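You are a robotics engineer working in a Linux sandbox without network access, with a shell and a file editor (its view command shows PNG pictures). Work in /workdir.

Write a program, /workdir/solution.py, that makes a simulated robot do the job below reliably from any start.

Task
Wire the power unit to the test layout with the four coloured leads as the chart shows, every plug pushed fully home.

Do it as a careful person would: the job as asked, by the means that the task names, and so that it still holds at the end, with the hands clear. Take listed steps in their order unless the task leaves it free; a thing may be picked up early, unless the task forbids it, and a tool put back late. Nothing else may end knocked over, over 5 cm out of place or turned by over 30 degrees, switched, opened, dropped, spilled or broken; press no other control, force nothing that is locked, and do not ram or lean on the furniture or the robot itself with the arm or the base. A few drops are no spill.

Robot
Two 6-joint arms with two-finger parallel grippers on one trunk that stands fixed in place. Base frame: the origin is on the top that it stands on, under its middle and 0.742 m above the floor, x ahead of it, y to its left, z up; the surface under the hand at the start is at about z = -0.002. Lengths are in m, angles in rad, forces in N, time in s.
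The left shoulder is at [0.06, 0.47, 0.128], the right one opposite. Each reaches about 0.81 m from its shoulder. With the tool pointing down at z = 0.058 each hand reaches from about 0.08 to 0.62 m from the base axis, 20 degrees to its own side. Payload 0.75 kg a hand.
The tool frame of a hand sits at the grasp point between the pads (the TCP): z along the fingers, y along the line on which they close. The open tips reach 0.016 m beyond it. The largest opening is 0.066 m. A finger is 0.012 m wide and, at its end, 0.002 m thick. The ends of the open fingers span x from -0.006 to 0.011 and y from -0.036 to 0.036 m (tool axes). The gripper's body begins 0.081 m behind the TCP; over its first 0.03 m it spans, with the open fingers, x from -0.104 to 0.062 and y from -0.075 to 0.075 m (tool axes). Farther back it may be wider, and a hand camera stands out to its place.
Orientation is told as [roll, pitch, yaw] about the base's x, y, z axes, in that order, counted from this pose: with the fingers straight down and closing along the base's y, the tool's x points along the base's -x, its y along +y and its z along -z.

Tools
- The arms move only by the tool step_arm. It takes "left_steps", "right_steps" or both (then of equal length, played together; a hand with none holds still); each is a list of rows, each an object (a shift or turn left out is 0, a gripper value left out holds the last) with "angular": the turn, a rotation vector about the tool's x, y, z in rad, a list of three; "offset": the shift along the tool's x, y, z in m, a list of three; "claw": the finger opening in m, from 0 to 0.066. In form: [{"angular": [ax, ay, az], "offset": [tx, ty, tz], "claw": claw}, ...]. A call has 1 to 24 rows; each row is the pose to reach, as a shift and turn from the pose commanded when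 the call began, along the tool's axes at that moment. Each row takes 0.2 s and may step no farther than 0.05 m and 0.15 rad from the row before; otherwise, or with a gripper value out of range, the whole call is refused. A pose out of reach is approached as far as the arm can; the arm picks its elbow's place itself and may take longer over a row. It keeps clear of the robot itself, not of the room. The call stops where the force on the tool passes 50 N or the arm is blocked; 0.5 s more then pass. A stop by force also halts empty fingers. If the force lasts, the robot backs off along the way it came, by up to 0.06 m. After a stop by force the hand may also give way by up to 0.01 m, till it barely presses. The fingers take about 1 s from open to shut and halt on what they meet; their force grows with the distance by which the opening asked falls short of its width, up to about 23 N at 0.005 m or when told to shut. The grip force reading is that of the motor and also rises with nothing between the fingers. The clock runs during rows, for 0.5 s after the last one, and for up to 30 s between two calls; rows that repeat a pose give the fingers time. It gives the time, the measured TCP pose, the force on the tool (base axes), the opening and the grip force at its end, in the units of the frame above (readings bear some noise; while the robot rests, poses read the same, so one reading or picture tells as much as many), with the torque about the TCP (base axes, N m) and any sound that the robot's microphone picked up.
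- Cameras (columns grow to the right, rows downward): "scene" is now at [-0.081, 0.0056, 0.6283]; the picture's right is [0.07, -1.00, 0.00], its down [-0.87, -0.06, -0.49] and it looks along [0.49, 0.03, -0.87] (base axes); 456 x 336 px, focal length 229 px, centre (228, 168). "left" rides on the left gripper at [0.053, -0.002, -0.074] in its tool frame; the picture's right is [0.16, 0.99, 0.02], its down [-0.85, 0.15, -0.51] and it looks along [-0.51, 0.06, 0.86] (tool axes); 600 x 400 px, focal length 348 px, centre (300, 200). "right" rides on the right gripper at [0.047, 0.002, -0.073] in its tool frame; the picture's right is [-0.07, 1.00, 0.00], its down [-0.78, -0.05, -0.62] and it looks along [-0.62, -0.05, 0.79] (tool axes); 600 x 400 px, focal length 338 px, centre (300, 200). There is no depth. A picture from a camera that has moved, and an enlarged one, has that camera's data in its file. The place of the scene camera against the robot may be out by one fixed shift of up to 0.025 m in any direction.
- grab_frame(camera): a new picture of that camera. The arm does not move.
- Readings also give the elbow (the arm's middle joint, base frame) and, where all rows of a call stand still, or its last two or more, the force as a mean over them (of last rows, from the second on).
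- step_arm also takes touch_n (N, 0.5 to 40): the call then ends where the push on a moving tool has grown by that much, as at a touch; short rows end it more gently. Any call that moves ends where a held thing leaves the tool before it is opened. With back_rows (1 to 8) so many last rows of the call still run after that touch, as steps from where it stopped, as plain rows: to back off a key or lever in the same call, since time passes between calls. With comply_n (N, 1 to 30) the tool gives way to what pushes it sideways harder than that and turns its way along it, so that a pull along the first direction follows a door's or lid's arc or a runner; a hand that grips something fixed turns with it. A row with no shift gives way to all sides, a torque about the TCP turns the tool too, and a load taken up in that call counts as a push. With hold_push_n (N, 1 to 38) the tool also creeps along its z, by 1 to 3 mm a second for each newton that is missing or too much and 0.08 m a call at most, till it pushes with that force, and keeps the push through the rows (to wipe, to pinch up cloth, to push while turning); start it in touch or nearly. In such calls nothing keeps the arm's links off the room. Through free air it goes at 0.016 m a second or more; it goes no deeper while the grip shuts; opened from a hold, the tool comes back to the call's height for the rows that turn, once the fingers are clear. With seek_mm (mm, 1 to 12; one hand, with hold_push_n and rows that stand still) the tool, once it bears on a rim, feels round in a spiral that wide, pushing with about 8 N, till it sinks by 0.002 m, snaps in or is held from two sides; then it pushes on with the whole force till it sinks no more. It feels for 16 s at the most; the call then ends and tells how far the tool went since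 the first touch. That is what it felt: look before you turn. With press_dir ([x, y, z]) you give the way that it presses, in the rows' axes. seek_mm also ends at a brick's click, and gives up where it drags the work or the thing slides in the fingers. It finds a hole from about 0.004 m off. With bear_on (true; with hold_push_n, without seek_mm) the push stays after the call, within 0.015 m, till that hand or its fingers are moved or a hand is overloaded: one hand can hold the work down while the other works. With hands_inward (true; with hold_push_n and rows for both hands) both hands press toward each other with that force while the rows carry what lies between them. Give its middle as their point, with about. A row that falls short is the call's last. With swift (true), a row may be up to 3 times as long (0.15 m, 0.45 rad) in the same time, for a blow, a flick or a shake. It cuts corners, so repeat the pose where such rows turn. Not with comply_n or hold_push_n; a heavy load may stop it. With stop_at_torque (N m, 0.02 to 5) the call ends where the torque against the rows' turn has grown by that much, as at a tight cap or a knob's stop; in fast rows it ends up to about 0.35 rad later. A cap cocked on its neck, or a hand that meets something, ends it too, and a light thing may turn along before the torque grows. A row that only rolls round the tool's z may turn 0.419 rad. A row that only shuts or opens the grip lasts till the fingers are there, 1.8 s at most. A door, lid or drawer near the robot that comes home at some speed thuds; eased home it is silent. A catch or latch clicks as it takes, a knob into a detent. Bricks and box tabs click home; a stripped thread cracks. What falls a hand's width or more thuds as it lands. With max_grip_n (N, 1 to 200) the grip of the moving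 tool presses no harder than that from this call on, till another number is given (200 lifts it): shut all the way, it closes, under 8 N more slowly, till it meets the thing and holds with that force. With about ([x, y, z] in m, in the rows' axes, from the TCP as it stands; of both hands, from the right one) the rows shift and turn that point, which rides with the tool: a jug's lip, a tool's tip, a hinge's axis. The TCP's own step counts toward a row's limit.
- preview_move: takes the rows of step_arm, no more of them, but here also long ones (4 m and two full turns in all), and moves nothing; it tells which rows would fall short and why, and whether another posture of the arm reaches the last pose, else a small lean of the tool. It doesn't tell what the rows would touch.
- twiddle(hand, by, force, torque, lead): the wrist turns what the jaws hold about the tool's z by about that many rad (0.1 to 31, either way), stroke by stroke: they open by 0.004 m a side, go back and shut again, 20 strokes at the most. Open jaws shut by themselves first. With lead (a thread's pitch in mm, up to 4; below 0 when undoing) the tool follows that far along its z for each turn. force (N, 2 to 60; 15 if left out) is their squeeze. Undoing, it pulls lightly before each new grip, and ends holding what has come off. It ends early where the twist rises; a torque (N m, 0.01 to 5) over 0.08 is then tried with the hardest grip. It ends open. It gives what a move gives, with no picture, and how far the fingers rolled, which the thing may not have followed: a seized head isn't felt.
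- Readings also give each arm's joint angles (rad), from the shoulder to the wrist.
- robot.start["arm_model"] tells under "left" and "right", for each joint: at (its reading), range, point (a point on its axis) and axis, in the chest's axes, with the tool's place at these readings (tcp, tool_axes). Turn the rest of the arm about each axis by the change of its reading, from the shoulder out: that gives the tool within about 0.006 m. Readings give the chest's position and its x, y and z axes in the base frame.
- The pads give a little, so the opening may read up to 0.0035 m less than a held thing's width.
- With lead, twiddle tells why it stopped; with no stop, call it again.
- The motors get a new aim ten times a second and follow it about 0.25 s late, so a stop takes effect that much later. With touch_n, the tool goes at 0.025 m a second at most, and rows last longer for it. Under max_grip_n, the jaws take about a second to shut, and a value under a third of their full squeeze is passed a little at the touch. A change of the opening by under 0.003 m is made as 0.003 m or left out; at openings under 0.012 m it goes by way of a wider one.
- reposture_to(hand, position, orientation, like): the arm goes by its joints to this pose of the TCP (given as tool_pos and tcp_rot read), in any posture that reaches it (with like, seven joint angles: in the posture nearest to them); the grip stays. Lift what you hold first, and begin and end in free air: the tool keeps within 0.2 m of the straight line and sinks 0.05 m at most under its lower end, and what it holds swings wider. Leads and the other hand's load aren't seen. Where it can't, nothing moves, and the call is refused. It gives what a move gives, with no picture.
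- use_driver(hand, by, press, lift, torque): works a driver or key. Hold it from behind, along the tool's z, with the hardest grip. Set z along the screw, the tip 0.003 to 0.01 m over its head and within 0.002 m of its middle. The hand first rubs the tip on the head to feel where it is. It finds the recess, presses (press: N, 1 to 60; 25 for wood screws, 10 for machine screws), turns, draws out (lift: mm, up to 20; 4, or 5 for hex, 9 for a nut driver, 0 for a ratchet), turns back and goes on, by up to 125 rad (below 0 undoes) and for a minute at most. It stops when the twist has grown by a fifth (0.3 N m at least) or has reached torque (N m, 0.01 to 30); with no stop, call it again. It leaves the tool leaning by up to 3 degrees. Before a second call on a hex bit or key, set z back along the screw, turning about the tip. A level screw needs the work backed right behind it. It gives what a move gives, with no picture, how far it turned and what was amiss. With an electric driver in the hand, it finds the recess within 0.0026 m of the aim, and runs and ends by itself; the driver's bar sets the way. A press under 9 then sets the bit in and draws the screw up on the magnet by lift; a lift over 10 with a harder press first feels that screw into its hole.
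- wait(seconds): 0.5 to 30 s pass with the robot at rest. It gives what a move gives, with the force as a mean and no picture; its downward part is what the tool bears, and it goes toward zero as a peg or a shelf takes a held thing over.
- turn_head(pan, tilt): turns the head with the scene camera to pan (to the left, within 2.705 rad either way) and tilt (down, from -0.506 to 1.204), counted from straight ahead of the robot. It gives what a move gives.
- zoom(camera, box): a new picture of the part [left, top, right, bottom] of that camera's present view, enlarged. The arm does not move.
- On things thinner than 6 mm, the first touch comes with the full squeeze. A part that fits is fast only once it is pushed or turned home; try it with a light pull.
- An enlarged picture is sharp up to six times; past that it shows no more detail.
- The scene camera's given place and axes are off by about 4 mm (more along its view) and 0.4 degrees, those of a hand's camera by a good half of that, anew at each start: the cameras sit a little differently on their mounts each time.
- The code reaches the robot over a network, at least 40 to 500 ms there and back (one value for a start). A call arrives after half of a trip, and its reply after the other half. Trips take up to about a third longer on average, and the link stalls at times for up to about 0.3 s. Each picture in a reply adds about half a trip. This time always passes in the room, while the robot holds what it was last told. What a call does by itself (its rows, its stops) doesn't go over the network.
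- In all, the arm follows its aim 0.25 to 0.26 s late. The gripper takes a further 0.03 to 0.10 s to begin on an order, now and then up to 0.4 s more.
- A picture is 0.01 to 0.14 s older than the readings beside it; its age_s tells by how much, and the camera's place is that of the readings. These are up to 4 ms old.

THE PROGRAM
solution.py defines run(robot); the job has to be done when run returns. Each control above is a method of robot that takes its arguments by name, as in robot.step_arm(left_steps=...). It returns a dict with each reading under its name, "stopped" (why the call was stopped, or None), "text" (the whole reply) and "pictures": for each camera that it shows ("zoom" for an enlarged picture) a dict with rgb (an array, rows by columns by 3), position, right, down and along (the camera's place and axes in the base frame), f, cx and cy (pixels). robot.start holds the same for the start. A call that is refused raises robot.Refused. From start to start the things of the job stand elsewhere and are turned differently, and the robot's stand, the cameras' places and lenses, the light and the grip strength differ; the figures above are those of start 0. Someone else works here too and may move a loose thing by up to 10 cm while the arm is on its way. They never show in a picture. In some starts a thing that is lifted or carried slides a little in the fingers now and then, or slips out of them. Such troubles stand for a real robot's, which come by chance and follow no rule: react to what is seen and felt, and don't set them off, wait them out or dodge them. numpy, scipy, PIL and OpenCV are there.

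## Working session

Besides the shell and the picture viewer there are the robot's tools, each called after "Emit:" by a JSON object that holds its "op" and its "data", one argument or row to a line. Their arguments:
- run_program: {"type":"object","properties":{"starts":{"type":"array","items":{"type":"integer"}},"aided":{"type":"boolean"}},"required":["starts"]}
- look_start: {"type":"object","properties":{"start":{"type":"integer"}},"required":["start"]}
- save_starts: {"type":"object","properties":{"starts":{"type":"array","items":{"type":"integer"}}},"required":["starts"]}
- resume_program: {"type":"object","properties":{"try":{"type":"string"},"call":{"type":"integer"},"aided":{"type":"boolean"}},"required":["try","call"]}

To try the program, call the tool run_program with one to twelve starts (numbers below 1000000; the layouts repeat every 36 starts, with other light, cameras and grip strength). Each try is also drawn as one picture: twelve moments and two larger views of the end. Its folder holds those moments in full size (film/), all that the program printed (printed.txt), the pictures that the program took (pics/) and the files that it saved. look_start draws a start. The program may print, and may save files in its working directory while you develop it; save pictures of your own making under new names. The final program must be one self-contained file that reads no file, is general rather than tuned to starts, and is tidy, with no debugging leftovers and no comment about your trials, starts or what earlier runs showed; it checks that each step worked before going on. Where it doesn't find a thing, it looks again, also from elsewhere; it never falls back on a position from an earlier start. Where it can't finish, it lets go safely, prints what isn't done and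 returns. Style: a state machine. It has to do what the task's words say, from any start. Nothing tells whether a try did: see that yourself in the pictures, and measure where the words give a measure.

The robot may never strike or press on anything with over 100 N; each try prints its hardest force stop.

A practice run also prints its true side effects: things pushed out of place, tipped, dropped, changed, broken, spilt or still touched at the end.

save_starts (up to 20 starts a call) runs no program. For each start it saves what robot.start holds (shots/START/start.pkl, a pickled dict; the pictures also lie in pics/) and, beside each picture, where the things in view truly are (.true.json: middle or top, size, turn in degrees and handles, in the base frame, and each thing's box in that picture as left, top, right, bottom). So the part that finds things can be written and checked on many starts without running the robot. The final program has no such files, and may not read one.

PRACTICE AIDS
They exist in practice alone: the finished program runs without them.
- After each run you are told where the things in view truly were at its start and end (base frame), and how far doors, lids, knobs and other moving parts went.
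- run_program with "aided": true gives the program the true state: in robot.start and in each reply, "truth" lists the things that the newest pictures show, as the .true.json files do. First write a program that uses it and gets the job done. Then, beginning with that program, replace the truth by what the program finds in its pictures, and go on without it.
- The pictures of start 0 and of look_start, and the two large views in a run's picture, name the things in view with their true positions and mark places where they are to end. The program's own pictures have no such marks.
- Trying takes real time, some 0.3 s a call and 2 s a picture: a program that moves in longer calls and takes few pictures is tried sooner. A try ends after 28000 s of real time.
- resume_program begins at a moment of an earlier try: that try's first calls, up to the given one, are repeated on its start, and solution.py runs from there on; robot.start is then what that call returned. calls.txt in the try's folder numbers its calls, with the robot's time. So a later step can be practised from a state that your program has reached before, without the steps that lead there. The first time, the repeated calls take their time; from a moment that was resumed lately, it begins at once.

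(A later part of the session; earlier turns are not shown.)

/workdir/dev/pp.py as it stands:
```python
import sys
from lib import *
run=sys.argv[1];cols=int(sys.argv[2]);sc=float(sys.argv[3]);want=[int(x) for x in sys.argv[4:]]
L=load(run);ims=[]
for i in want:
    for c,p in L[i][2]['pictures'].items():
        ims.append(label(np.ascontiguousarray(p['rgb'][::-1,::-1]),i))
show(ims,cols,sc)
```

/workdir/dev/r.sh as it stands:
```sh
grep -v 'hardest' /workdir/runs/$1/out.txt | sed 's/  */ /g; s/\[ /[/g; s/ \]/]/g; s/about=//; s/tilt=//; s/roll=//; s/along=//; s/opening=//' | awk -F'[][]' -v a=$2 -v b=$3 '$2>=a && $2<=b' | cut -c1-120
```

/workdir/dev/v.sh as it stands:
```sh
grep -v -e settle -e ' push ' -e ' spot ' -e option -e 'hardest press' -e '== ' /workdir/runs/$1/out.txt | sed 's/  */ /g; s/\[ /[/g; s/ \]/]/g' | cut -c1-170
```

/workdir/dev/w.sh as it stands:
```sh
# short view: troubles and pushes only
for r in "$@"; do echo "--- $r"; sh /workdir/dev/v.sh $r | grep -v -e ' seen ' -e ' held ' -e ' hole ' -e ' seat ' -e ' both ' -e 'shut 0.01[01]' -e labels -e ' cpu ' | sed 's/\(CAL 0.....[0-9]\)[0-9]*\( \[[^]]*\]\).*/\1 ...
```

```bash
cd /workdir/dev; python3 final.py; cd ..; sh dev/w.sh $(cd runs; ls -d 052*) | grep -v -e ' shut ' -e '^ok' -e serve -e CAL -e ' press ' -e ' pull ' -e 'cord off' -e 'lost the held' -e 'lay at' -e '!! stopped' | cut -c1-110; for r in runs/052*; do echo $r $(grep -c begin_round $r/out.txt) $(grep ' seat ' $r/out.txt | tail -8 | awk '{print $(NF-1)"/"$NF}'); done
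```

```text
unused local read_chart {'words'}
undefined set() lines 1661
--- 052_start216
[175] FAULT drop at [0.3329 0.0005 0.0301]
[316] FAULT drop at [0.3313 -0.1304 0.0651]
[463] FAULT drop at [0.2977 0.3519 0.0658]
[500] FAULT drop at [0.2942 0.3359 0.0651]
[663] FAULT drop at [0.314 0.2846 0.0681]
[747] drag [0.2433 0.2584 0.0147] [0.1821 0.2612 0.0407]
[835] All four leads are wired as the chart shows.
--- 052_start217
[167] FAULT drop at [0.3056 -0.1172 0.0549]
[407] FAULT drop at [0.3056 -0.046 0.0204]
[593] FAULT drop at [0.2857 0.2577 0.0205]
[763] drag [0.1881 0.3531 0.0032] [0.1816 0.1698 0.0304]
[817] FAULT drop at [0.2895 0.2069 0.019]
[843] drag [0.2426 0.1971 0.0047] [0.2326 0.1199 0.032]
[935] All four leads are wired as the chart shows.
--- 052_start218
[123] FAULT drop at [0.3712 -0.35 0.06]
[424] FAULT drop at [0.3689 0.2497 0.0585]
[621] FAULT drop at [0.1555 0.2227 0.0616]
[700] All four leads are wired as the chart shows.
--- 052_start220
[304] FAULT drop at [0.3537 0.0359 0.0646]
[334] drag [0.3222 -0.1057 0.0094] [0.2761 -0.2205 0.0417]
[376] drag [0.308 -0.1209 0.0094] [0.2053 -0.0285 0.0377]
[528] FAULT drop at [0.3246 0.3794 0.025]
[567] FAULT drop at [0.3189 0.3756 0.0589]
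[653] approach: the green plug is no longer where it was
[672] approach: the green plug is no longer where it was
[704] FAULT drop at [0.3235 0.322 0.0604]
[896] drag [0.2407 0.2385 0.0073] [0.3212 0.087 0.0355]
[1018] All four leads are wired as the chart shows.
--- 052_start221
[244] FAULT drop at [0.188 -0.1899 0.0591]
[550] FAULT drop at [0.3645 0.1975 0.0284]
[588] FAULT drop at [0.3603 0.1987 0.0265]
[611] drag [0.3297 0.2169 0.0096] [0.2902 0.1678 0.0367]
[659] FAULT drop at [0.3753 0.3042 0.0279]
[693] FAULT drop at [0.369 0.3034 0.0607]
[772] drag [0.2986 0.1689 0.0096] [0.3056 0.0876 0.037]
[864] All four leads are wired as the chart shows.
--- 052_start222
[402] FAULT drop at [0.2985 0.2852 0.0641]
[403] !! heard: thud
[468] FAULT drop at [0.3161 0.3371 0.0614]
[502] FAULT drop at [0.2788 0.3858 0.0644]
[537] FAULT drop at [0.2776 0.393 0.0632]
[573] FAULT drop at [0.3499 0.2781 0.0301]
[597] drag [0.2659 0.2712 0.0116] [0.2126 0.1249 0.0393]
[689] drag [0.3123 0.3051 0.0115] [0.2531 0.2541 0.038]
[835] All four leads are wired as the chart shows.
--- 052_start223
[160] FAULT drop at [0.2995 -0.2244 0.0546]
[195] FAULT drop at [0.2857 -0.2579 0.0546]
[289] FAULT drop at [0.3493 -0.1266 0.0576]
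[423] drag [0.2866 -0.2428 0.0046] [0.2747 -0.189 0.032]
[471] FAULT drop at [0.3487 -0.192 0.0227]
[561] FAULT drop at [0.3868 0.2407 0.0201]
[812] All four leads are wired as the chart shows.
--- 052_start224
[125] FAULT drop at [0.3179 -0.1429 0.0591]
[196] FAULT drop at [0.2746 -0.1524 0.0604]
[384] FAULT drop at [0.1471 -0.1051 0.0631]
[385] !! heard: thud
[418] FAULT drop at [0.3353 -0.0343 0.0622]
[440] drag [0.2672 -0.0041 0.0119] [0.1356 -0.1012 0.0384]
[753] FAULT drop at [0.2955 0.3623 0.0642]
[892] All four leads are wired as the chart shows.
runs/052_start216 18 -0.07/1.0 -0.23/1.0 -0.16/1.0 -0.15/1.0 -0.16/1.0 -0.04/1.0 0.04/1.0 0.15/1.0
runs/052_start217 21 -0.22/1.0 -0.26/1.0 -0.1/1.0 -0.11/1.0 -0.1/1.0 -0.22/1.0 -0.12/1.0 -0.09/1.0
runs/052_start218 15 -0.38/1.0 -0.43/1.0 -0.32/1.0 -0.33/1.0 -0.31/1.0 -0.28/1.0 -0.18/1.0 -0.29/1.0
runs/052_start220 25 -0.31/1.0 -0.5/1.0 -0.35/1.0 -0.22/1.0 -0.29/1.0 -0.4/1.0 -0.21/1.0 -0.44/1.0
runs/052_start221 19 -0.26/1.0 -0.22/1.0 -0.18/1.0 -0.23/1.0 -0.03/1.0 -0.02/1.0 -0.04/1.0 -0.09/1.0
runs/052_start222 19 -0.15/1.0 -0.11/1.0 -0.1/1.0 -0.13/1.0 -0.16/0.98 -0.11/1.0 -0.04/1.0 0.0/1.0
runs/052_start223 18 -0.33/1.0 -0.11/1.0 -0.4/1.0 -0.28/1.0 -0.28/1.0 -0.31/1.0 -0.33/1.0 -0.25/0.99
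runs/052_start224 20 -0.33/1.0 -0.28/1.0 -0.36/1.0 -0.43/1.0 -0.3/1.0 -0.41/1.0 -0.26/1.0 -0.38/1.0
```

```bash
cd /workdir/dev; sh r.sh 052_start220 636 692 | grep -v -e settle -e begin_round -e '== ' | cut -c1-110; python3 pp.py 052_start220 2 1 653 672; python3 final.py; grep -n -i -E 'note\(|keep\(|pickle|open\(|truth|fault|start [0-9]|trial|debug|TODO' ../solution.py; grep -n 'print(' ../solution.py
```

```text
[637] spot blue [0.134 -0.01 -0.004] None
[638] spot blue [0.168 0.164 -0.004] blue [169.2 164.5 -2.9] ypr [74.5 0.4 -2.4] w 12.30 m 1.00
[645] spot green [0.289 0.307 -0.004] green [289.9 307. -2.7] ypr [74.8 0.7 -3.8] w 12.39 m 0.69
[646] spot yellow [0.064 0.271 -0.004] yellow [64.1 273. -2.4] ypr [120.6 0.5 -1.] w 12.49 m 1.00
[649] spot blue [0.018 -0.062 -0.004] None
[650] spot blue [0.375 0.018 -0.004] None
[650] option blue Grasp(0, 0.38, 0, -0.002, 0.027, raised=0.0, heedless=False)
[650] option green Grasp(0, 0.38, 0, -0.002, 0.019, raised=0.005, heedless=False)
[650] option yellow Grasp(3.141592653589793, -0.25, 0, -0.002, 0.027, raised=0.0, heedless=False)
[653] seen None
[653] approach: the green plug is no longer where it was
[658] spot blue [0.168 0.163 -0.004] blue [168.6 164.5 -2.9] ypr [74.3 -0.3 -1.1] w 12.31 m 1.00
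[666] spot yellow [0.065 0.272 -0.004] yellow [63.8 272. -2.2] ypr [120.1 0.3 1.2] w 12.55 m 1.00
[669] spot green [0.289 0.307 -0.004] green [284.7 305.9 4.7] ypr [53. 29.2 -34.7] w 12.57 m 0.65
[669] option blue Grasp(0, 0.38, 0, -0.002, 0.027, raised=0.0, heedless=False)
[669] option green Grasp(0, 0.38, 0, -0.002, 0.019, raised=0.005, heedless=False)
[669] option yellow Grasp(3.141592653589793, -0.25, 0, -0.002, 0.027, raised=0.0, heedless=False)
[672] seen None
[672] approach: the green plug is no longer where it was
[677] spot blue [0.168 0.164 -0.004] blue [168.9 164.3 -2.9] ypr [74.5 0.3 -1.2] w 12.32 m 1.00
[685] spot green [0.29 0.306 -0.004] green [289.3 305.7 -2.8] ypr [74.9 -0.6 0.7] w 12.33 m 0.84
[686] spot yellow [0.065 0.271 -0.004] yellow [63.8 271.6 -2.3] ypr [120.5 -0.5 2.] w 12.53 m 1.00
[688] option blue Grasp(0, 0.38, 0, -0.002, 0.027, raised=0.0, heedless=False)
[688] option green None
[688] option yellow Grasp(3.141592653589793, -0.25, 0, -0.002, 0.027, raised=0.0, heedless=False)
[691] seen blue [168.8 163.4 -2.8] ypr [74.4 0.3 0.3] w 12.38 m 1.00
unused local read_chart {'words'}
undefined set() lines 1661
961:                              default=0.0) for words in names] for colour in LEADS])
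1214:            return max(plugs, key=lambda plug: plug.pose.p[1] * task.side, default=None)
1102:                print(f"{state.__name__}: {trouble}")
1650:                print(f"parking: {trouble}")
1652:            print("Not done: the sockets or the chart could not be made out, so no lead is plugged in.")
1654:            print(f"Not done: the {task.colour} lead is not plugged into the {task.unit}.")
1656:            print("All four leads are wired as the chart shows.")
```

View /workdir/tmp/m.png

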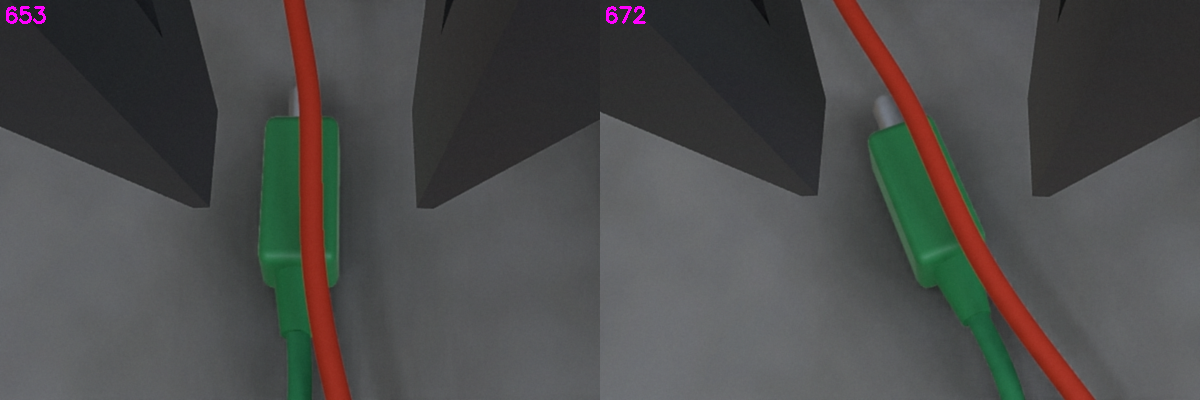

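```bash
cd /workdir/dev; ls ../runs | tail -2; python3 final.py; cp ../solution.py final_053.py; md5sum ../solution.py; tail -5 ../solution.py
```

```text
052_start223
052_start224
unused local read_chart {'words'}
undefined set() lines 1661
0e5b35f7bc2895269eecf7dfbd953bdc  ../solution.py
        return None


def run(robot):
    Job(robot).run()
```

Emit:
{"op": "run_program", "data": {
  "starts": [225,226,227,228,229,230,231,232,233,234,235,236]
}}

```text
start 225: the program ran to its end; ended at 971 s after 574 calls; force stops 0; side effects: none; picture: runs/053_start225/film.png
truly, at the start (base frame, m): red lead middle [0.266, 0.012, 0.0]; red plug middle [0.282, 0.263, 0.004], turned 89.0 degrees; red plug middle [0.244, -0.27, 0.004], turned 117.0 degrees; blue lead middle [0.102, 0.001, 0.0]; blue plug middle [0.176, 0.247, 0.004], turned 99.0 degrees; blue plug middle [0.126, -0.279, 0.004], turned 68.0 degrees; green lead middle [0.336, 0.113, 0.0]; green plug middle [0.349, 0.389, 0.004], turned 107.0 degrees; green plug middle [0.326, -0.156, 0.004], turned 113.0 degrees; yellow lead middle [0.214, 0.097, 0.0]; yellow plug middle [0.23, 0.388, 0.004], turned 100.0 degrees; yellow plug middle [0.188, -0.184, 0.004], turned 57.0 degrees; test layout chart middle [0.621, 0.06, 0.132], turned -92.0 degrees; grey model paint pot middle [0.628, -0.241, 0.023], turned 93.0 degrees; yellow model paint pot middle [0.625, -0.342, 0.023], turned 3.0 degrees; blue model paint pot middle [0.656, -0.299, 0.023], turned 40.0 degrees
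truly, at the end (base frame, m): red lead middle [0.295, 0.109, 0.011]; blue lead middle [0.246, 0.155, 0.01]; blue plug middle [0.394, 0.298, 0.031], turned -15.0 degrees; blue plug middle [0.383, 0.006, 0.03], turned -75.0 degrees; green lead middle [0.291, 0.047, 0.007]; yellow lead middle [0.241, 0.081, 0.009]; yellow model paint pot middle [0.625, -0.342, 0.023], turned 3.0 degrees; grey model paint pot middle [0.628, -0.241, 0.023], turned 93.0 degrees; blue model paint pot middle [0.656, -0.299, 0.023], turned 40.0 degrees; brown model paint pot middle [0.649, -0.42, 0.023], turned -81.0 degrees; test layout chart middle [0.621, 0.06, 0.132], turned -92.0 degrees
All four leads are wired as the chart shows.

start 226: the program ran to its end; ended at 960 s after 621 calls; force stops 0; side effects: none; picture: runs/053_start226/film.png
truly, at the start (base frame, m): red lead middle [0.271, -0.006, -0.002]; red plug middle [0.295, 0.286, 0.002], turned 28.0 degrees; red plug middle [0.288, -0.305, 0.002], turned 170.0 degrees; blue lead middle [0.201, -0.012, -0.002]; blue plug middle [0.177, 0.257, 0.002], turned 160.0 degrees; blue plug middle [0.259, -0.287, 0.002], turned 24.0 degrees; green lead middle [0.318, 0.056, -0.002]; green plug middle [0.348, 0.339, 0.002], turned 88.0 degrees; green plug middle [0.369, -0.206, 0.002], turned 82.0 degrees; yellow lead middle [0.234, 0.124, -0.001]; yellow plug middle [0.265, 0.417, 0.002], turned 41.0 degrees; yellow plug middle [0.264, -0.168, 0.002], turned 114.0 degrees; test layout chart middle [0.621, 0.083, 0.132], turned -89.0 degrees
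truly, at the end (base frame, m): red lead middle [0.297, 0.127, 0.008]; red plug middle [0.392, -0.106, 0.028], turned -37.0 degrees; blue lead middle [0.243, 0.148, 0.009]; blue plug middle [0.388, 0.025, 0.029], turned -131.0 degrees; green lead middle [0.286, 0.043, 0.006]; green plug middle [0.394, -0.171, 0.029], turned -134.0 degrees; yellow lead middle [0.246, 0.1, 0.007]; yellow plug middle [0.39, -0.04, 0.028], turned -78.0 degrees; yellow model paint pot middle [0.632, -0.33, 0.019], turned -61.0 degrees; brown model paint pot middle [0.657, -0.416, 0.019], turned -82.0 degrees; test layout chart middle [0.621, 0.083, 0.132], turned -89.0 degrees; blue model paint pot middle [0.687, -0.301, 0.019], turned 42.0 degrees; grey model paint pot middle [0.676, -0.223, 0.019], turned 82.0 degrees
All four leads are wired as the chart shows.

start 227: the program ran to its end; ended at 1047 s after 668 calls; force stops 0; side effects: none; picture: runs/053_start227/film.png
truly, at the start (base frame, m): red lead middle [0.19, -0.03, -0.001]; red plug middle [0.142, 0.249, 0.003], turned 39.0 degrees; red plug middle [0.282, -0.304, 0.003], turned 167.0 degrees; blue lead middle [0.304, -0.026, -0.001]; blue plug middle [0.224, 0.258, 0.003], turned 58.0 degrees; blue plug middle [0.381, -0.298, 0.003], turned 50.0 degrees; green lead middle [0.336, 0.158, -0.001]; green plug middle [0.266, 0.391, 0.003], turned 55.0 degrees; green plug middle [0.361, -0.119, 0.003], turned 54.0 degrees; yellow lead middle [0.194, -0.018, 0.0]; yellow plug middle [0.07, 0.24, 0.003], turned -46.0 degrees; yellow plug middle [0.206, -0.298, 0.003], turned 102.0 degrees; test layout chart middle [0.611, 0.147, 0.13], turned -85.0 degrees
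truly, at the end (base frame, m): red lead middle [0.289, 0.122, 0.012]; red plug middle [0.357, 0.373, 0.03], turned -86.0 degrees; red plug middle [0.402, -0.098, 0.029], turned -37.0 degrees; blue lead middle [0.253, 0.138, 0.007]; blue plug middle [0.362, 0.321, 0.03], turned 12.0 degrees; blue plug middle [0.389, 0.032, 0.029], turned -68.0 degrees; green lead middle [0.288, 0.064, 0.006]; green plug middle [0.367, 0.269, 0.029], turned -142.0 degrees; green plug middle [0.408, -0.164, 0.029], turned -61.0 degrees; yellow lead middle [0.272, 0.066, 0.011]; yellow plug middle [0.372, 0.217, 0.03], turned 7.0 degrees; yellow plug middle [0.395, -0.033, 0.03], turned -139.0 degrees; test layout chart middle [0.611, 0.147, 0.13], turned -85.0 degrees; brown model paint pot middle [0.679, -0.371, 0.022], turned -124.0 degrees; grey model paint pot middle [0.653, -0.2, 0.022], turned 25.0 degrees; yellow model paint pot middle [0.704, -0.313, 0.022], turned -19.0 degrees
pick_up: the left arm stopped in row 1 (left hand): the force on the tool changed by as much as was asked; the commanded pose now lies on the row's line, as far along as the tool got
pick_up: the left arm stopped in row 1 (left hand): the force on the tool changed by as much as was asked; the commanded pose now lies on the row's line, as far along as the tool got
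All four leads are wired as the chart shows.

start 228: the program ran to its end; ended at 1177 s after 754 calls; force stops 0; side effects: none; picture: runs/053_start228/film.png
truly, at the start (base frame, m): red lead middle [0.182, 0.0, -0.006]; red plug middle [0.143, 0.297, -0.002], turned -17.0 degrees; red plug middle [0.223, -0.297, -0.002], turned -132.0 degrees; blue lead middle [0.246, 0.194, -0.005]; blue plug middle [0.19, 0.488, -0.002], turned -34.0 degrees; blue plug middle [0.303, -0.099, -0.002], turned 117.0 degrees; green lead middle [0.246, 0.132, -0.004]; green plug middle [0.254, 0.401, -0.002], turned 37.0 degrees; green plug middle [0.304, -0.15, -0.002], turned 87.0 degrees; yellow lead middle [0.126, 0.039, -0.006]; yellow plug middle [0.071, 0.32, -0.002], turned 109.0 degrees; yellow plug middle [0.124, -0.231, -0.002], turned 123.0 degrees; test layout chart middle [0.581, 0.111, 0.128], turned -89.0 degrees; grey model paint pot middle [0.595, -0.199, 0.016], turned 51.0 degrees
truly, at the end (base frame, m): red lead middle [0.255, 0.148, 0.006]; red plug middle [0.339, 0.394, 0.024], turned 177.0 degrees; red plug middle [0.347, -0.078, 0.024], turned -88.0 degrees; blue lead middle [0.213, 0.183, 0.002]; blue plug middle [0.34, 0.343, 0.024], turned 110.0 degrees; blue plug middle [0.345, 0.05, 0.024], turned 34.0 degrees; green lead middle [0.246, 0.082, 0.001]; green plug middle [0.341, 0.292, 0.024], turned -97.0 degrees; green plug middle [0.348, -0.142, 0.024], turned -32.0 degrees; yellow lead middle [0.2, 0.095, 0.003]; yellow plug middle [0.342, 0.241, 0.024], turned -89.0 degrees; yellow plug middle [0.346, -0.014, 0.024], turned -18.0 degrees; yellow model paint pot middle [0.584, -0.318, 0.016], turned -59.0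 degrees; grey model paint pot middle [0.595, -0.199, 0.016], turned 51.0 degrees; blue model paint pot middle [0.636, -0.285, 0.016], turned 17.0 degrees; test layout chart middle [0.581, 0.111, 0.128], turned -89.0 degrees
All four leads are wired as the chart shows.

start 229: the program ran to its end; ended at 1071 s after 619 calls; force stops 0; side effects: none; picture: runs/053_start229/film.png
truly, at the start (base frame, m): red lead middle [0.17, -0.056, -0.007]; red plug middle [0.187, 0.225, -0.004], turned 53.0 degrees; red plug middle [0.269, -0.275, -0.004], turned 88.0 degrees; blue lead middle [0.357, -0.027, -0.006]; blue plug middle [0.385, 0.271, -0.004], turned -40.0 degrees; blue plug middle [0.328, -0.325, -0.004], turned -7.0 degrees; green lead middle [0.332, 0.064, -0.005]; green plug middle [0.394, 0.324, -0.004], turned 123.0 degrees; green plug middle [0.31, -0.224, -0.004], turned 10.0 degrees; yellow lead middle [0.298, 0.167, -0.007]; yellow plug middle [0.314, 0.444, -0.004], turned 39.0 degrees; yellow plug middle [0.277, -0.114, -0.004], turned 86.0 degrees; test layout chart middle [0.632, 0.081, 0.114], turned -88.0 degrees
truly, at the end (base frame, m): red lead middle [0.311, 0.128, 0.006]; red plug middle [0.403, -0.106, 0.022], turned -71.0 degrees; blue lead middle [0.357, 0.104, 0.006]; blue plug middle [0.403, 0.02, 0.023], turned -139.0 degrees; green lead middle [0.338, 0.067, 0.001]; green plug middle [0.403, -0.169, 0.022], turned -48.0 degrees; yellow lead middle [0.266, 0.11, 0.001]; yellow plug middle [0.403, -0.043, 0.022], turned -112.0 degrees; yellow model paint pot middle [0.661, -0.342, 0.016], turned -63.0 degrees; grey model paint pot middle [0.659, -0.268, 0.016], turned 108.0 degrees; brown model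 paint pot middle [0.671, -0.406, 0.016], turned -80.0 degrees; blue model paint pot middle [0.704, -0.302, 0.016], turned 12.0 degrees; test layout chart middle [0.632, 0.081, 0.114], turned -88.0 degrees
All four leads are wired as the chart shows.

start 230: the program ran to its end; ended at 1035 s after 662 calls; force stops 0; side effects: none; picture: runs/053_start230/film.png
truly, at the start (base frame, m): red lead middle [0.327, -0.002, -0.006]; red plug middle [0.358, 0.298, -0.002], turned 1.0 degrees; red plug middle [0.298, -0.301, -0.002], turned 169.0 degrees; blue lead middle [0.119, 0.03, -0.006]; blue plug middle [0.125, 0.316, -0.002], turned 31.0 degrees; blue plug middle [0.151, -0.261, -0.002], turned 71.0 degrees; green lead middle [0.306, 0.123, -0.006]; green plug middle [0.347, 0.421, -0.002], turned -1.0 degrees; green plug middle [0.267, -0.175, -0.002], turned 168.0 degrees; yellow lead middle [0.185, 0.137, -0.006]; yellow plug middle [0.215, 0.411, -0.002], turned 32.0 degrees; yellow plug middle [0.207, -0.137, -0.002], turned 156.0 degrees; test layout chart middle [0.6, 0.076, 0.128], turned -94.0 degrees; yellow model paint pot middle [0.573, -0.365, 0.015], turned -80.0 degrees
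truly, at the end (base frame, m): red lead middle [0.274, 0.151, 0.003]; red plug middle [0.35, -0.082, 0.025], turned -73.0 degrees; blue lead middle [0.221, 0.195, 0.004]; blue plug middle [0.37, 0.34, 0.026], turned -2.0 degrees; blue plug middle [0.357, 0.053, 0.025], turned 58.0 degrees; green lead middle [0.261, 0.088, 0.003]; green plug middle [0.368, 0.286, 0.025], turned -151.0 degrees; green plug middle [0.347, -0.15, 0.025], turned -7.0 degrees; yellow lead middle [0.215, 0.116, 0.003]; yellow plug middle [0.365, 0.232, 0.025], turned -115.0 degrees; yellow plug middle [0.354, -0.015, 0.025], turned -78.0 degrees; yellow model paint pot middle [0.573, -0.365, 0.015], turned -80.0 degrees; blue model paint pot middle [0.594, -0.286, 0.015], turned 56.0 degrees; grey model paint pot middle [0.595, -0.184, 0.015], turned 107.0 degrees; brown model paint pot middle [0.646, -0.427, 0.015], turned -39.0 degrees; test layout chart middle [0.6, 0.076, 0.128], turned -94.0 degrees
All four leads are wired as the chart shows.

start 231: the program ran to its end; ended at 1046 s after 588 calls; force stops 0; side effects: none; picture: runs/053_start231/film.png
truly, at the start (base frame, m): red lead middle [0.258, 0.015, 0.002]; red plug middle [0.259, 0.314, 0.006], turned -33.0 degrees; red plug middle [0.258, -0.285, 0.006], turned -164.0 degrees; blue lead middle [0.21, 0.073, 0.002]; blue plug middle [0.234, 0.326, 0.006], turned 19.0 degrees; blue plug middle [0.211, -0.186, 0.006], turned 111.0 degrees; green lead middle [0.296, 0.094, 0.003]; green plug middle [0.369, 0.344, 0.006], turned 82.0 degrees; green plug middle [0.282, -0.18, 0.006], turned 119.0 degrees; yellow lead middle [0.084, 0.063, 0.002]; yellow plug middle [0.09, 0.325, 0.006], turned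 103.0 degrees; yellow plug middle [0.124, -0.211, 0.006], turned 49.0 degrees; test layout chart middle [0.596, 0.045, 0.139], turned -97.0 degrees
truly, at the end (base frame, m): red lead middle [0.283, 0.121, 0.011]; red plug middle [0.387, 0.36, 0.031], turned 109.0 degrees; red plug middle [0.337, -0.108, 0.031], turned -93.0 degrees; blue lead middle [0.23, 0.167, 0.01]; blue plug middle [0.381, 0.31, 0.031], turned 52.0 degrees; blue plug middle [0.35, 0.018, 0.032], turned -127.0 degrees; green lead middle [0.251, 0.062, 0.009]; green plug middle [0.376, 0.26, 0.031], turned 118.0 degrees; green plug middle [0.33, -0.171, 0.031], turned -51.0 degrees; yellow lead middle [0.212, 0.092, 0.012]; yellow plug middle [0.371, 0.209, 0.031], turned -126.0 degrees; yellow plug middle [0.344, -0.045, 0.031], turned -97.0 degrees; yellow model paint pot middle [0.587, -0.369, 0.023], turned -51.0 degrees; brown model paint pot middle [0.569, -0.44, 0.023], turned -78.0 degrees; grey model paint pot middle [0.602, -0.254, 0.023], turned 82.0 degrees; blue model paint pot middle [0.619, -0.318, 0.023], turned 19.0 degrees
All four leads are wired as the chart shows.

start 232: the program ran to its end; ended at 1093 s after 675 calls; force stops 0; side effects: none; picture: runs/053_start232/film.png
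truly, at the start (base frame, m): red lead middle [0.241, -0.049, -0.001]; red plug middle [0.324, 0.238, 0.002], turned 47.0 degrees; red plug middle [0.16, -0.337, 0.002], turned 116.0 degrees; blue lead middle [0.197, 0.012, -0.001]; blue plug middle [0.195, 0.279, 0.002], turned 43.0 degrees; blue plug middle [0.226, -0.253, 0.002], turned -177.0 degrees; green lead middle [0.203, 0.028, -0.002]; green plug middle [0.285, 0.294, 0.002], turned 55.0 degrees; green plug middle [0.12, -0.239, 0.002], turned -179.0 degrees; yellow lead middle [0.274, 0.169, -0.002]; yellow plug middle [0.257, 0.467, 0.002], turned 62.0 degrees; yellow plug middle [0.287, -0.128, 0.002], turned 118.0 degrees; test layout chart middle [0.578, 0.052, 0.12], turned -96.0 degrees; grey model paint pot middle [0.536, -0.287, 0.02], turned 73.0 degrees
truly, at the end (base frame, m): red lead middle [0.254, 0.128, 0.007]; red plug middle [0.37, 0.36, 0.028], turned 87.0 degrees; red plug middle [0.324, -0.109, 0.028], turned -95.0 degrees; blue lead middle [0.211, 0.177, 0.007]; blue plug middle [0.366, 0.31, 0.028], turned 116.0 degrees; blue plug middle [0.336, 0.018, 0.028], turned -68.0 degrees; green lead middle [0.23, 0.05, 0.007]; green plug middle [0.36, 0.259, 0.028], turned -125.0 degrees; green plug middle [0.317, -0.172, 0.028], turned -34.0 degrees; yellow lead middle [0.242, 0.108, 0.007]; yellow plug middle [0.33, -0.045, 0.028], turned -5.0 degrees; grey model paint pot middle [0.536, -0.287, 0.02], turned 73.0 degrees; yellow model paint pot middle [0.558, -0.378, 0.02], turned -38.0 degrees; brown model paint pot middle [0.543, -0.444, 0.02], turned -48.0 degrees; blue model paint pot middle [0.604, -0.333, 0.02], turned 6.0 degrees; test layout chart middle [0.578, 0.052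, 0.12], turned -96.0 degrees
All four leads are wired as the chart shows.

start 233: the program ran to its end; ended at 1129 s after 723 calls; force stops 0; side effects: none; picture: runs/053_start233/film.png
truly, at the start (base frame, m): red lead middle [0.3, 0.03, -0.006]; red plug middle [0.286, 0.32, -0.002], turned 59.0 degrees; red plug middle [0.25, -0.251, -0.002], turned 80.0 degrees; blue lead middle [0.089, -0.042, -0.006]; blue plug middle [0.123, 0.23, -0.002], turned 105.0 degrees; blue plug middle [0.108, -0.316, -0.002], turned 73.0 degrees; green lead middle [0.344, 0.173, -0.006]; green plug middle [0.34, 0.474, -0.002], turned 62.0 degrees; green plug middle [0.35, -0.128, -0.002], turned 136.0 degrees; yellow lead middle [0.235, 0.19, -0.006]; yellow plug middle [0.221, 0.491, -0.002], turned 14.0 degrees; yellow plug middle [0.251, -0.11, -0.002], turned -174.0 degrees; test layout chart middle [0.615, 0.125, 0.126], turned -79.0 degrees
truly, at the end (base frame, m): red lead middle [0.299, 0.163, 0.002]; red plug middle [0.341, 0.42, 0.024], turned 168.0 degrees; blue lead middle [0.246, 0.167, 0.003]; blue plug middle [0.347, 0.367, 0.025], turned 36.0 degrees; blue plug middle [0.381, 0.082, 0.026], turned 135.0 degrees; green lead middle [0.298, 0.086, 0.002]; green plug middle [0.354, 0.313, 0.026], turned 35.0 degrees; green plug middle [0.405, -0.12, 0.025], turned -18.0 degrees; yellow lead middle [0.232, 0.117, 0.002]; yellow plug middle [0.36, 0.26, 0.025], turned 125.0 degrees; yellow plug middle [0.389, 0.014, 0.025], turned 70.0 degrees; test layout chart middle [0.615, 0.125, 0.126], turned -79.0 degrees; yellow model paint pot middle [0.697, -0.261, 0.016], turned 15.0 degrees; brown model paint pot middle [0.712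, -0.351, 0.016], turned -50.0 degrees; grey model paint pot middle [0.668, -0.175, 0.016], turned 65.0 degrees; blue model paint pot middle [0.724, -0.21, 0.016], turned 19.0 degrees
All four leads are wired as the chart shows.

start 234: the program ran to its end; ended at 1309 s after 719 calls; force stops 0; side effects: none; picture: runs/053_start234/film.png
truly, at the start (base frame, m): red lead middle [0.181, 0.013, -0.001]; red plug middle [0.309, -0.255, 0.002], turned 75.0 degrees; blue lead middle [0.198, 0.084, -0.001]; blue plug middle [0.17, 0.32, 0.002], turned -174.0 degrees; green lead middle [0.303, 0.229, -0.002]; green plug middle [0.283, 0.492, 0.002], turned 46.0 degrees; green plug middle [0.331, -0.048, 0.002], turned 144.0 degrees; yellow lead middle [0.23, 0.244, -0.001]; yellow plug middle [0.175, -0.046, 0.002], turned 81.0 degrees; test layout chart middle [0.601, 0.136, 0.119], turned -91.0 degrees
truly, at the end (base frame, m): red lead middle [0.266, 0.186, 0.012]; red plug middle [0.365, 0.43, 0.029], turned -59.0 degrees; red plug middle [0.358, -0.046, 0.029], turned -34.0 degrees; blue lead middle [0.231, 0.233, 0.007]; blue plug middle [0.36, 0.088, 0.029], turned 90.0 degrees; green lead middle [0.258, 0.1, 0.006]; green plug middle [0.357, -0.114, 0.029], turned -50.0 degrees; yellow lead middle [0.221, 0.174, 0.005]; yellow plug middle [0.362, 0.27, 0.029], turned 107.0 degrees; yellow plug middle [0.359, 0.021, 0.029], turned -7.0 degrees; yellow model paint pot middle [0.623, -0.307, 0.019], turned -82.0 degrees; brown model paint pot middle [0.646, -0.381, 0.019], turned -96.0 degrees; test layout chart middle [0.601, 0.136, 0.119], turned -91.0 degrees; blue model paint pot middle [0.649, -0.253, 0.019], turned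 3.0 degrees; grey model paint pot middle [0.632, -0.166, 0.019], turned 98.0 degrees
survey: the left arm fell short of its goal
All four leads are wired as the chart shows.

start 235: the program ran to its end; ended at 994 s after 608 calls; force stops 0; side effects: none; picture: runs/053_start235/film.png
truly, at the start (base frame, m): red lead middle [0.211, -0.013, -0.006]; red plug middle [0.136, 0.241, -0.002], turned 140.0 degrees; red plug middle [0.219, -0.282, -0.002], turned 63.0 degrees; blue lead middle [0.253, -0.004, -0.005]; blue plug middle [0.249, 0.266, -0.002], turned 140.0 degrees; blue plug middle [0.146, -0.249, -0.002], turned 16.0 degrees; green lead middle [0.317, 0.027, -0.005]; green plug middle [0.341, 0.323, -0.002], turned 72.0 degrees; green plug middle [0.3, -0.27, -0.002], turned 139.0 degrees; yellow lead middle [0.329, 0.16, -0.005]; yellow plug middle [0.332, 0.455, -0.002], turned 48.0 degrees; yellow plug middle [0.322, -0.134, -0.002], turned -22.0 degrees; test layout chart middle [0.591, 0.098, 0.124], turned -92.0 degrees
truly, at the end (base frame, m): red lead middle [0.265, 0.095, 0.002]; red plug middle [0.342, 0.344, 0.025], turned -109.0 degrees; red plug middle [0.354, -0.132, 0.025], turned -34.0 degrees; blue lead middle [0.284, 0.082, 0.009]; blue plug middle [0.343, 0.29, 0.026], turned 21.0 degrees; blue plug middle [0.35, 0.003, 0.026], turned 177.0 degrees; green lead middle [0.275, 0.008, 0.002]; green plug middle [0.344, 0.237, 0.025], turned -92.0 degrees; green plug middle [0.355, -0.2, 0.025], turned -11.0 degrees; yellow lead middle [0.31, 0.103, 0.003]; yellow plug middle [0.346, 0.183, 0.025], turned -42.0 degrees; yellow plug middle [0.352, -0.065, 0.025], turned 82.0 degrees; blue model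 paint pot middle [0.623, -0.335, 0.016], turned 41.0 degrees; brown model paint pot middle [0.611, -0.433, 0.016], turned -23.0 degrees; grey model paint pot middle [0.633, -0.241, 0.016], turned 92.0 degrees; test layout chart middle [0.591, 0.098, 0.124], turned -92.0 degrees
All four leads are wired as the chart shows.

start 236: the program ran to its end; ended at 944 s after 580 calls; force stops 0; side effects: none; picture: runs/053_start236/film.png
truly, at the start (base frame, m): red lead middle [0.228, -0.043, 0.002]; red plug middle [0.26, 0.239, 0.005], turned 80.0 degrees; red plug middle [0.322, -0.283, 0.005], turned 133.0 degrees; blue lead middle [0.265, -0.018, 0.002]; blue plug middle [0.296, 0.273, 0.005], turned -36.0 degrees; blue plug middle [0.263, -0.314, 0.005], turned -49.0 degrees; green lead middle [0.149, 0.055, 0.001]; green plug middle [0.138, 0.326, 0.005], turned 145.0 degrees; green plug middle [0.185, -0.233, 0.005], turned 161.0 degrees; yellow lead middle [0.267, 0.108, 0.001]; yellow plug middle [0.219, 0.402, 0.005], turned 64.0 degrees; yellow plug middle [0.313, -0.187, 0.005], turned 130.0 degrees; test layout chart middle [0.577, 0.115, 0.136], turned -88.0 degrees; grey model paint pot middle [0.601, -0.177, 0.021], turned 74.0 degrees
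truly, at the end (base frame, m): red lead middle [0.246, 0.145, 0.01]; red plug middle [0.334, 0.383, 0.03], turned -158.0 degrees; red plug middle [0.337, -0.086, 0.03], turned -61.0 degrees; blue lead middle [0.243, 0.136, 0.01]; blue plug middle [0.335, 0.334, 0.03], turned -120.0 degrees; blue plug middle [0.337, 0.039, 0.03], turned -88.0 degrees; green lead middle [0.228, 0.067, 0.011]; green plug middle [0.335, 0.284, 0.03], turned 137.0 degrees; green plug middle [0.338, -0.149, 0.03], turned -24.0 degrees; yellow lead middle [0.276, 0.104, 0.008]; yellow plug middle [0.335, 0.234, 0.03], turned -106.0 degrees; yellow plug middle [0.337, -0.023, 0.03], turned -89.0 degrees; yellow model paint pot middle [0.591, -0.285, 0.021], turned -25.0 degrees; test layout chart middle [0.577, 0.115, 0.136], turned -88.0 degrees; blue model paint pot middle [0.637, -0.321, 0.021], turned -19.0 degrees; grey model paint pot middle [0.601, -0.177, 0.021], turned 74.0 degrees
All four leads are wired as the chart shows.
```

```bash
cd /workdir; md5sum solution.py dev/final_053.py; wc -l solution.py; cd dev; cat fin.py; python3 fin.py 053 0 6; python3 fin.py 053 6 6; ls -la /workdir/tmp/fin*.png; ls /workdir/runs | grep 053
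```

```text
0e5b35f7bc2895269eecf7dfbd953bdc  solution.py
0e5b35f7bc2895269eecf7dfbd953bdc  dev/final_053.py
1661 solution.py
"""fin.py RUNPREFIX [first count]: the last eight close-ups of each try, one row a try"""
import sys,glob,cv2,numpy as np
runs=sorted(glob.glob('/workdir/runs/%s_*'%sys.argv[1]))
if len(sys.argv)>2: runs=runs[int(sys.argv[2]):][:int(sys.argv[3])]
rows=[]
for r in runs:
    fs=sorted(glob.glob(r+'/pics/*_zoom.png'),key=lambda f:int(f.split('/')[-1].split('_')[0]))[-8:]
    ims=[]
    for f in fs:
        im=cv2.imread(f)[::-1,::-1];h,w=im.shape[:2]
        ims.append(cv2.resize(im[:int(h*.85),w//2-int(h*.425):w//2+int(h*.425)],(190,190),interpolation=cv2.INTER_AREA))
    row=np.hstack(ims);cv2.putText(row,r.split('start')[1],(3,183),0,0.6,(255,0,255),2);rows.append(row)
cv2.imwrite('/workdir/tmp/fin%s.png'%(sys.argv[2] if len(sys.argv)>2 else ''),np.vstack(rows))
-rw-r--r-- 1 agent agent 2069674 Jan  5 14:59 /workdir/tmp/fin0.png
-rw-r--r-- 1 agent agent 2080290 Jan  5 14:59 /workdir/tmp/fin6.png
053_start225
053_start226
053_start227
053_start228
053_start229
053_start230
053_start231
053_start232
053_start233
053_start234
053_start235
053_start236
```

View /workdir/tmp/fin0.png

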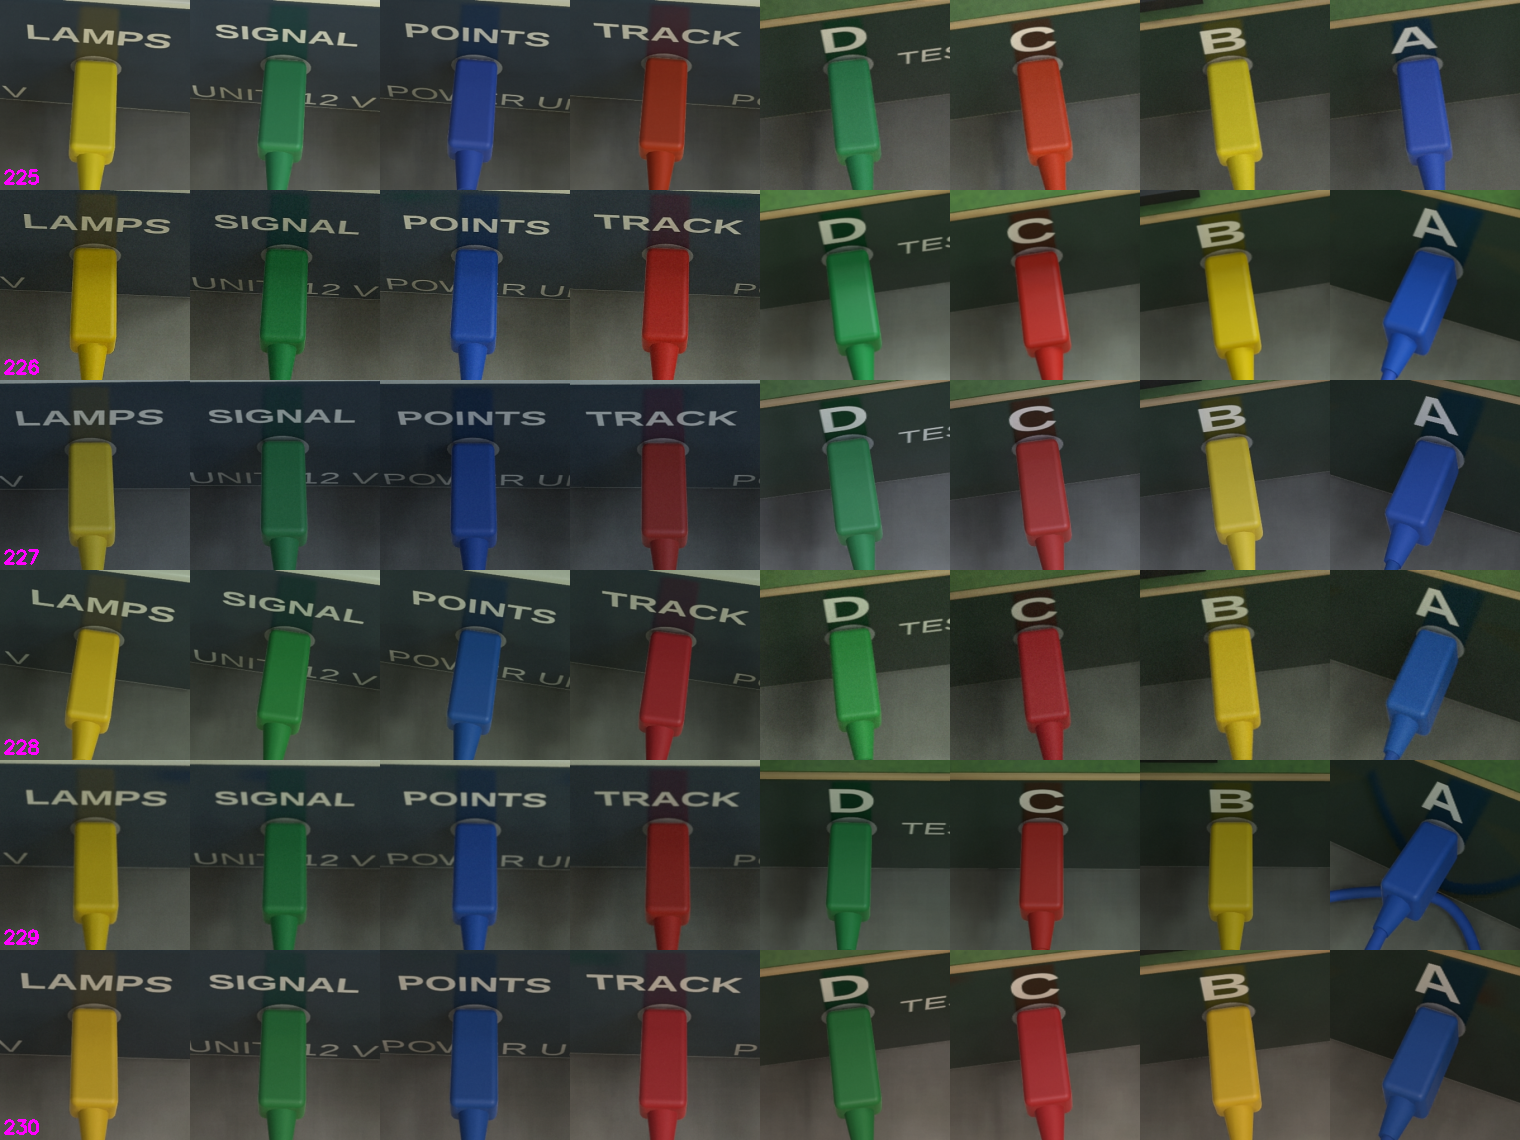

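View /workdir/tmp/fin6.png

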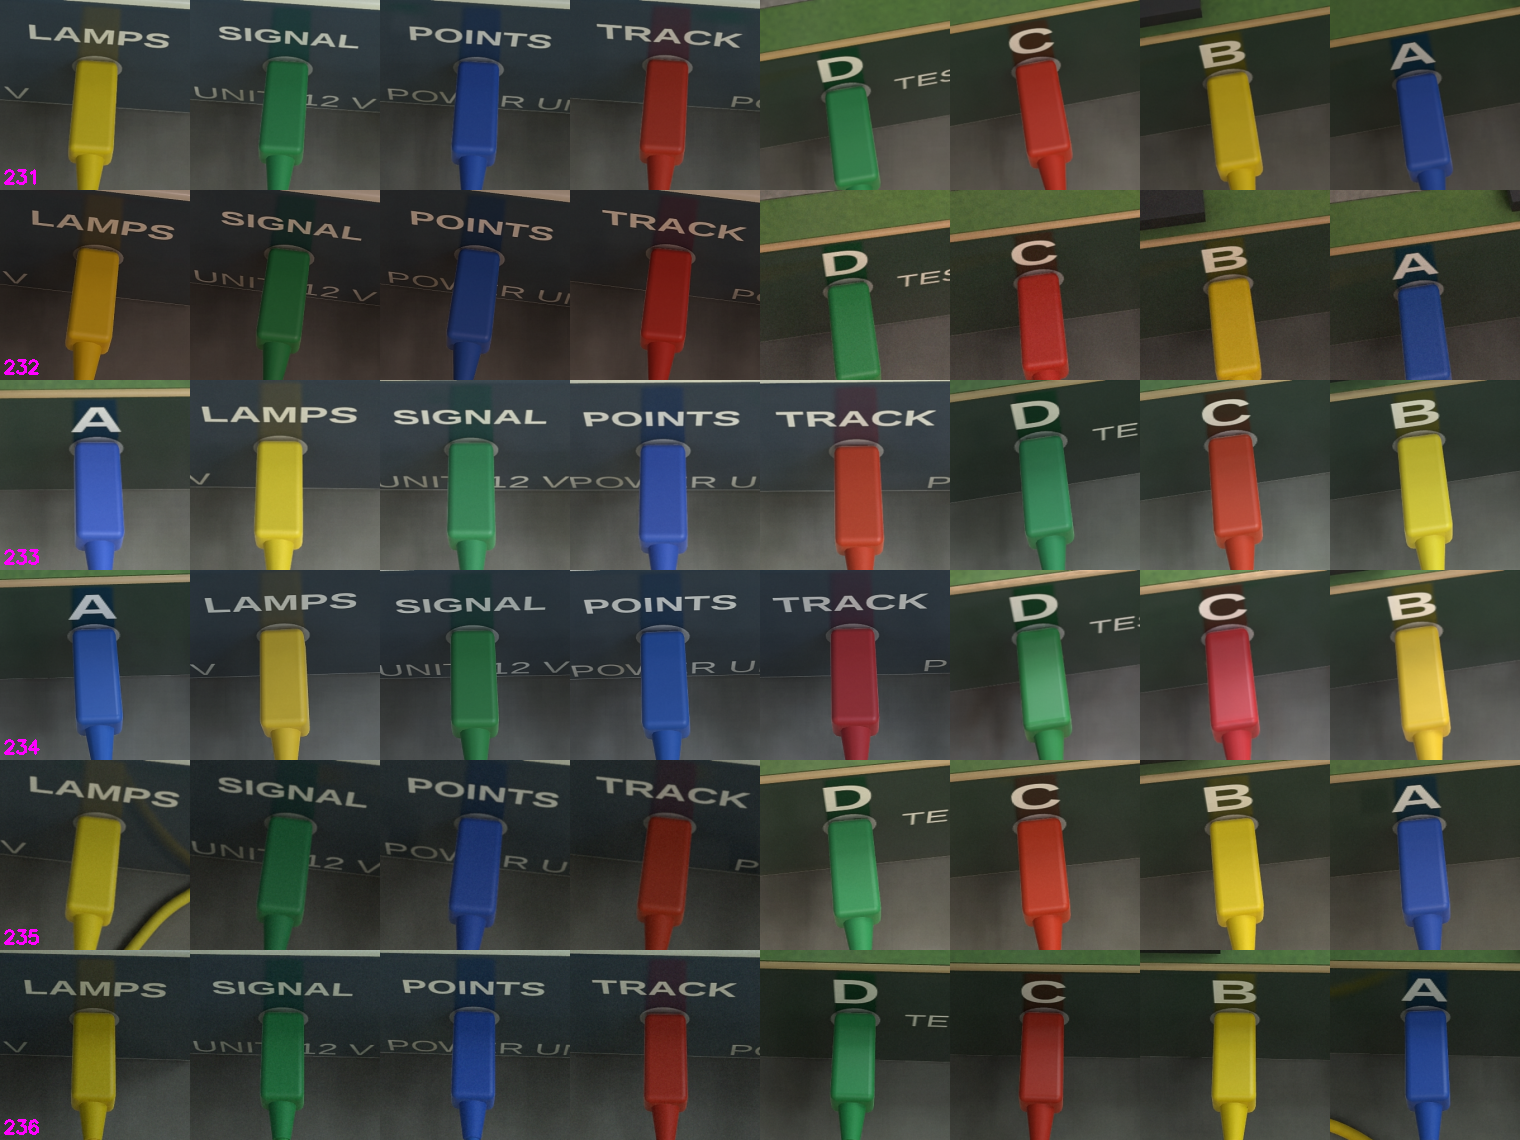

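```bash
cd /workdir/runs; for d in 053_*; do echo "== $d"; cat $d/printed.txt | tail -8; ls $d; done
```

```text
== 053_start225
All four leads are wired as the chart shows.
calls.txt
film
film.png
pics
printed.txt
solution.py
== 053_start226
All four leads are wired as the chart shows.
calls.txt
film
film.png
pics
printed.txt
solution.py
== 053_start227
pick_up: the left arm stopped in row 1 (left hand): the force on the tool changed by as much as was asked; the commanded pose now lies on the row's line, as far along as the tool got
pick_up: the left arm stopped in row 1 (left hand): the force on the tool changed by as much as was asked; the commanded pose now lies on the row's line, as far along as the tool got
All four leads are wired as the chart shows.
calls.txt
film
film.png
pics
printed.txt
solution.py
== 053_start228
All four leads are wired as the chart shows.
calls.txt
film
film.png
pics
printed.txt
solution.py
== 053_start229
All four leads are wired as the chart shows.
calls.txt
film
film.png
pics
printed.txt
solution.py
== 053_start230
All four leads are wired as the chart shows.
calls.txt
film
film.png
pics
printed.txt
solution.py
== 053_start231
All four leads are wired as the chart shows.
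calls.txt
film
film.png
pics
printed.txt
solution.py
== 053_start232
All four leads are wired as the chart shows.
calls.txt
film
film.png
pics
printed.txt
solution.py
== 053_start233
All four leads are wired as the chart shows.
calls.txt
film
film.png
pics
printed.txt
solution.py
== 053_start234
survey: the left arm fell short of its goal
All four leads are wired as the chart shows.
calls.txt
film
film.png
pics
printed.txt
solution.py
== 053_start235
All four leads are wired as the chart shows.
calls.txt
film
film.png
pics
printed.txt
solution.py
== 053_start236
All four leads are wired as the chart shows.
calls.txt
film
film.png
pics
printed.txt
solution.py
```

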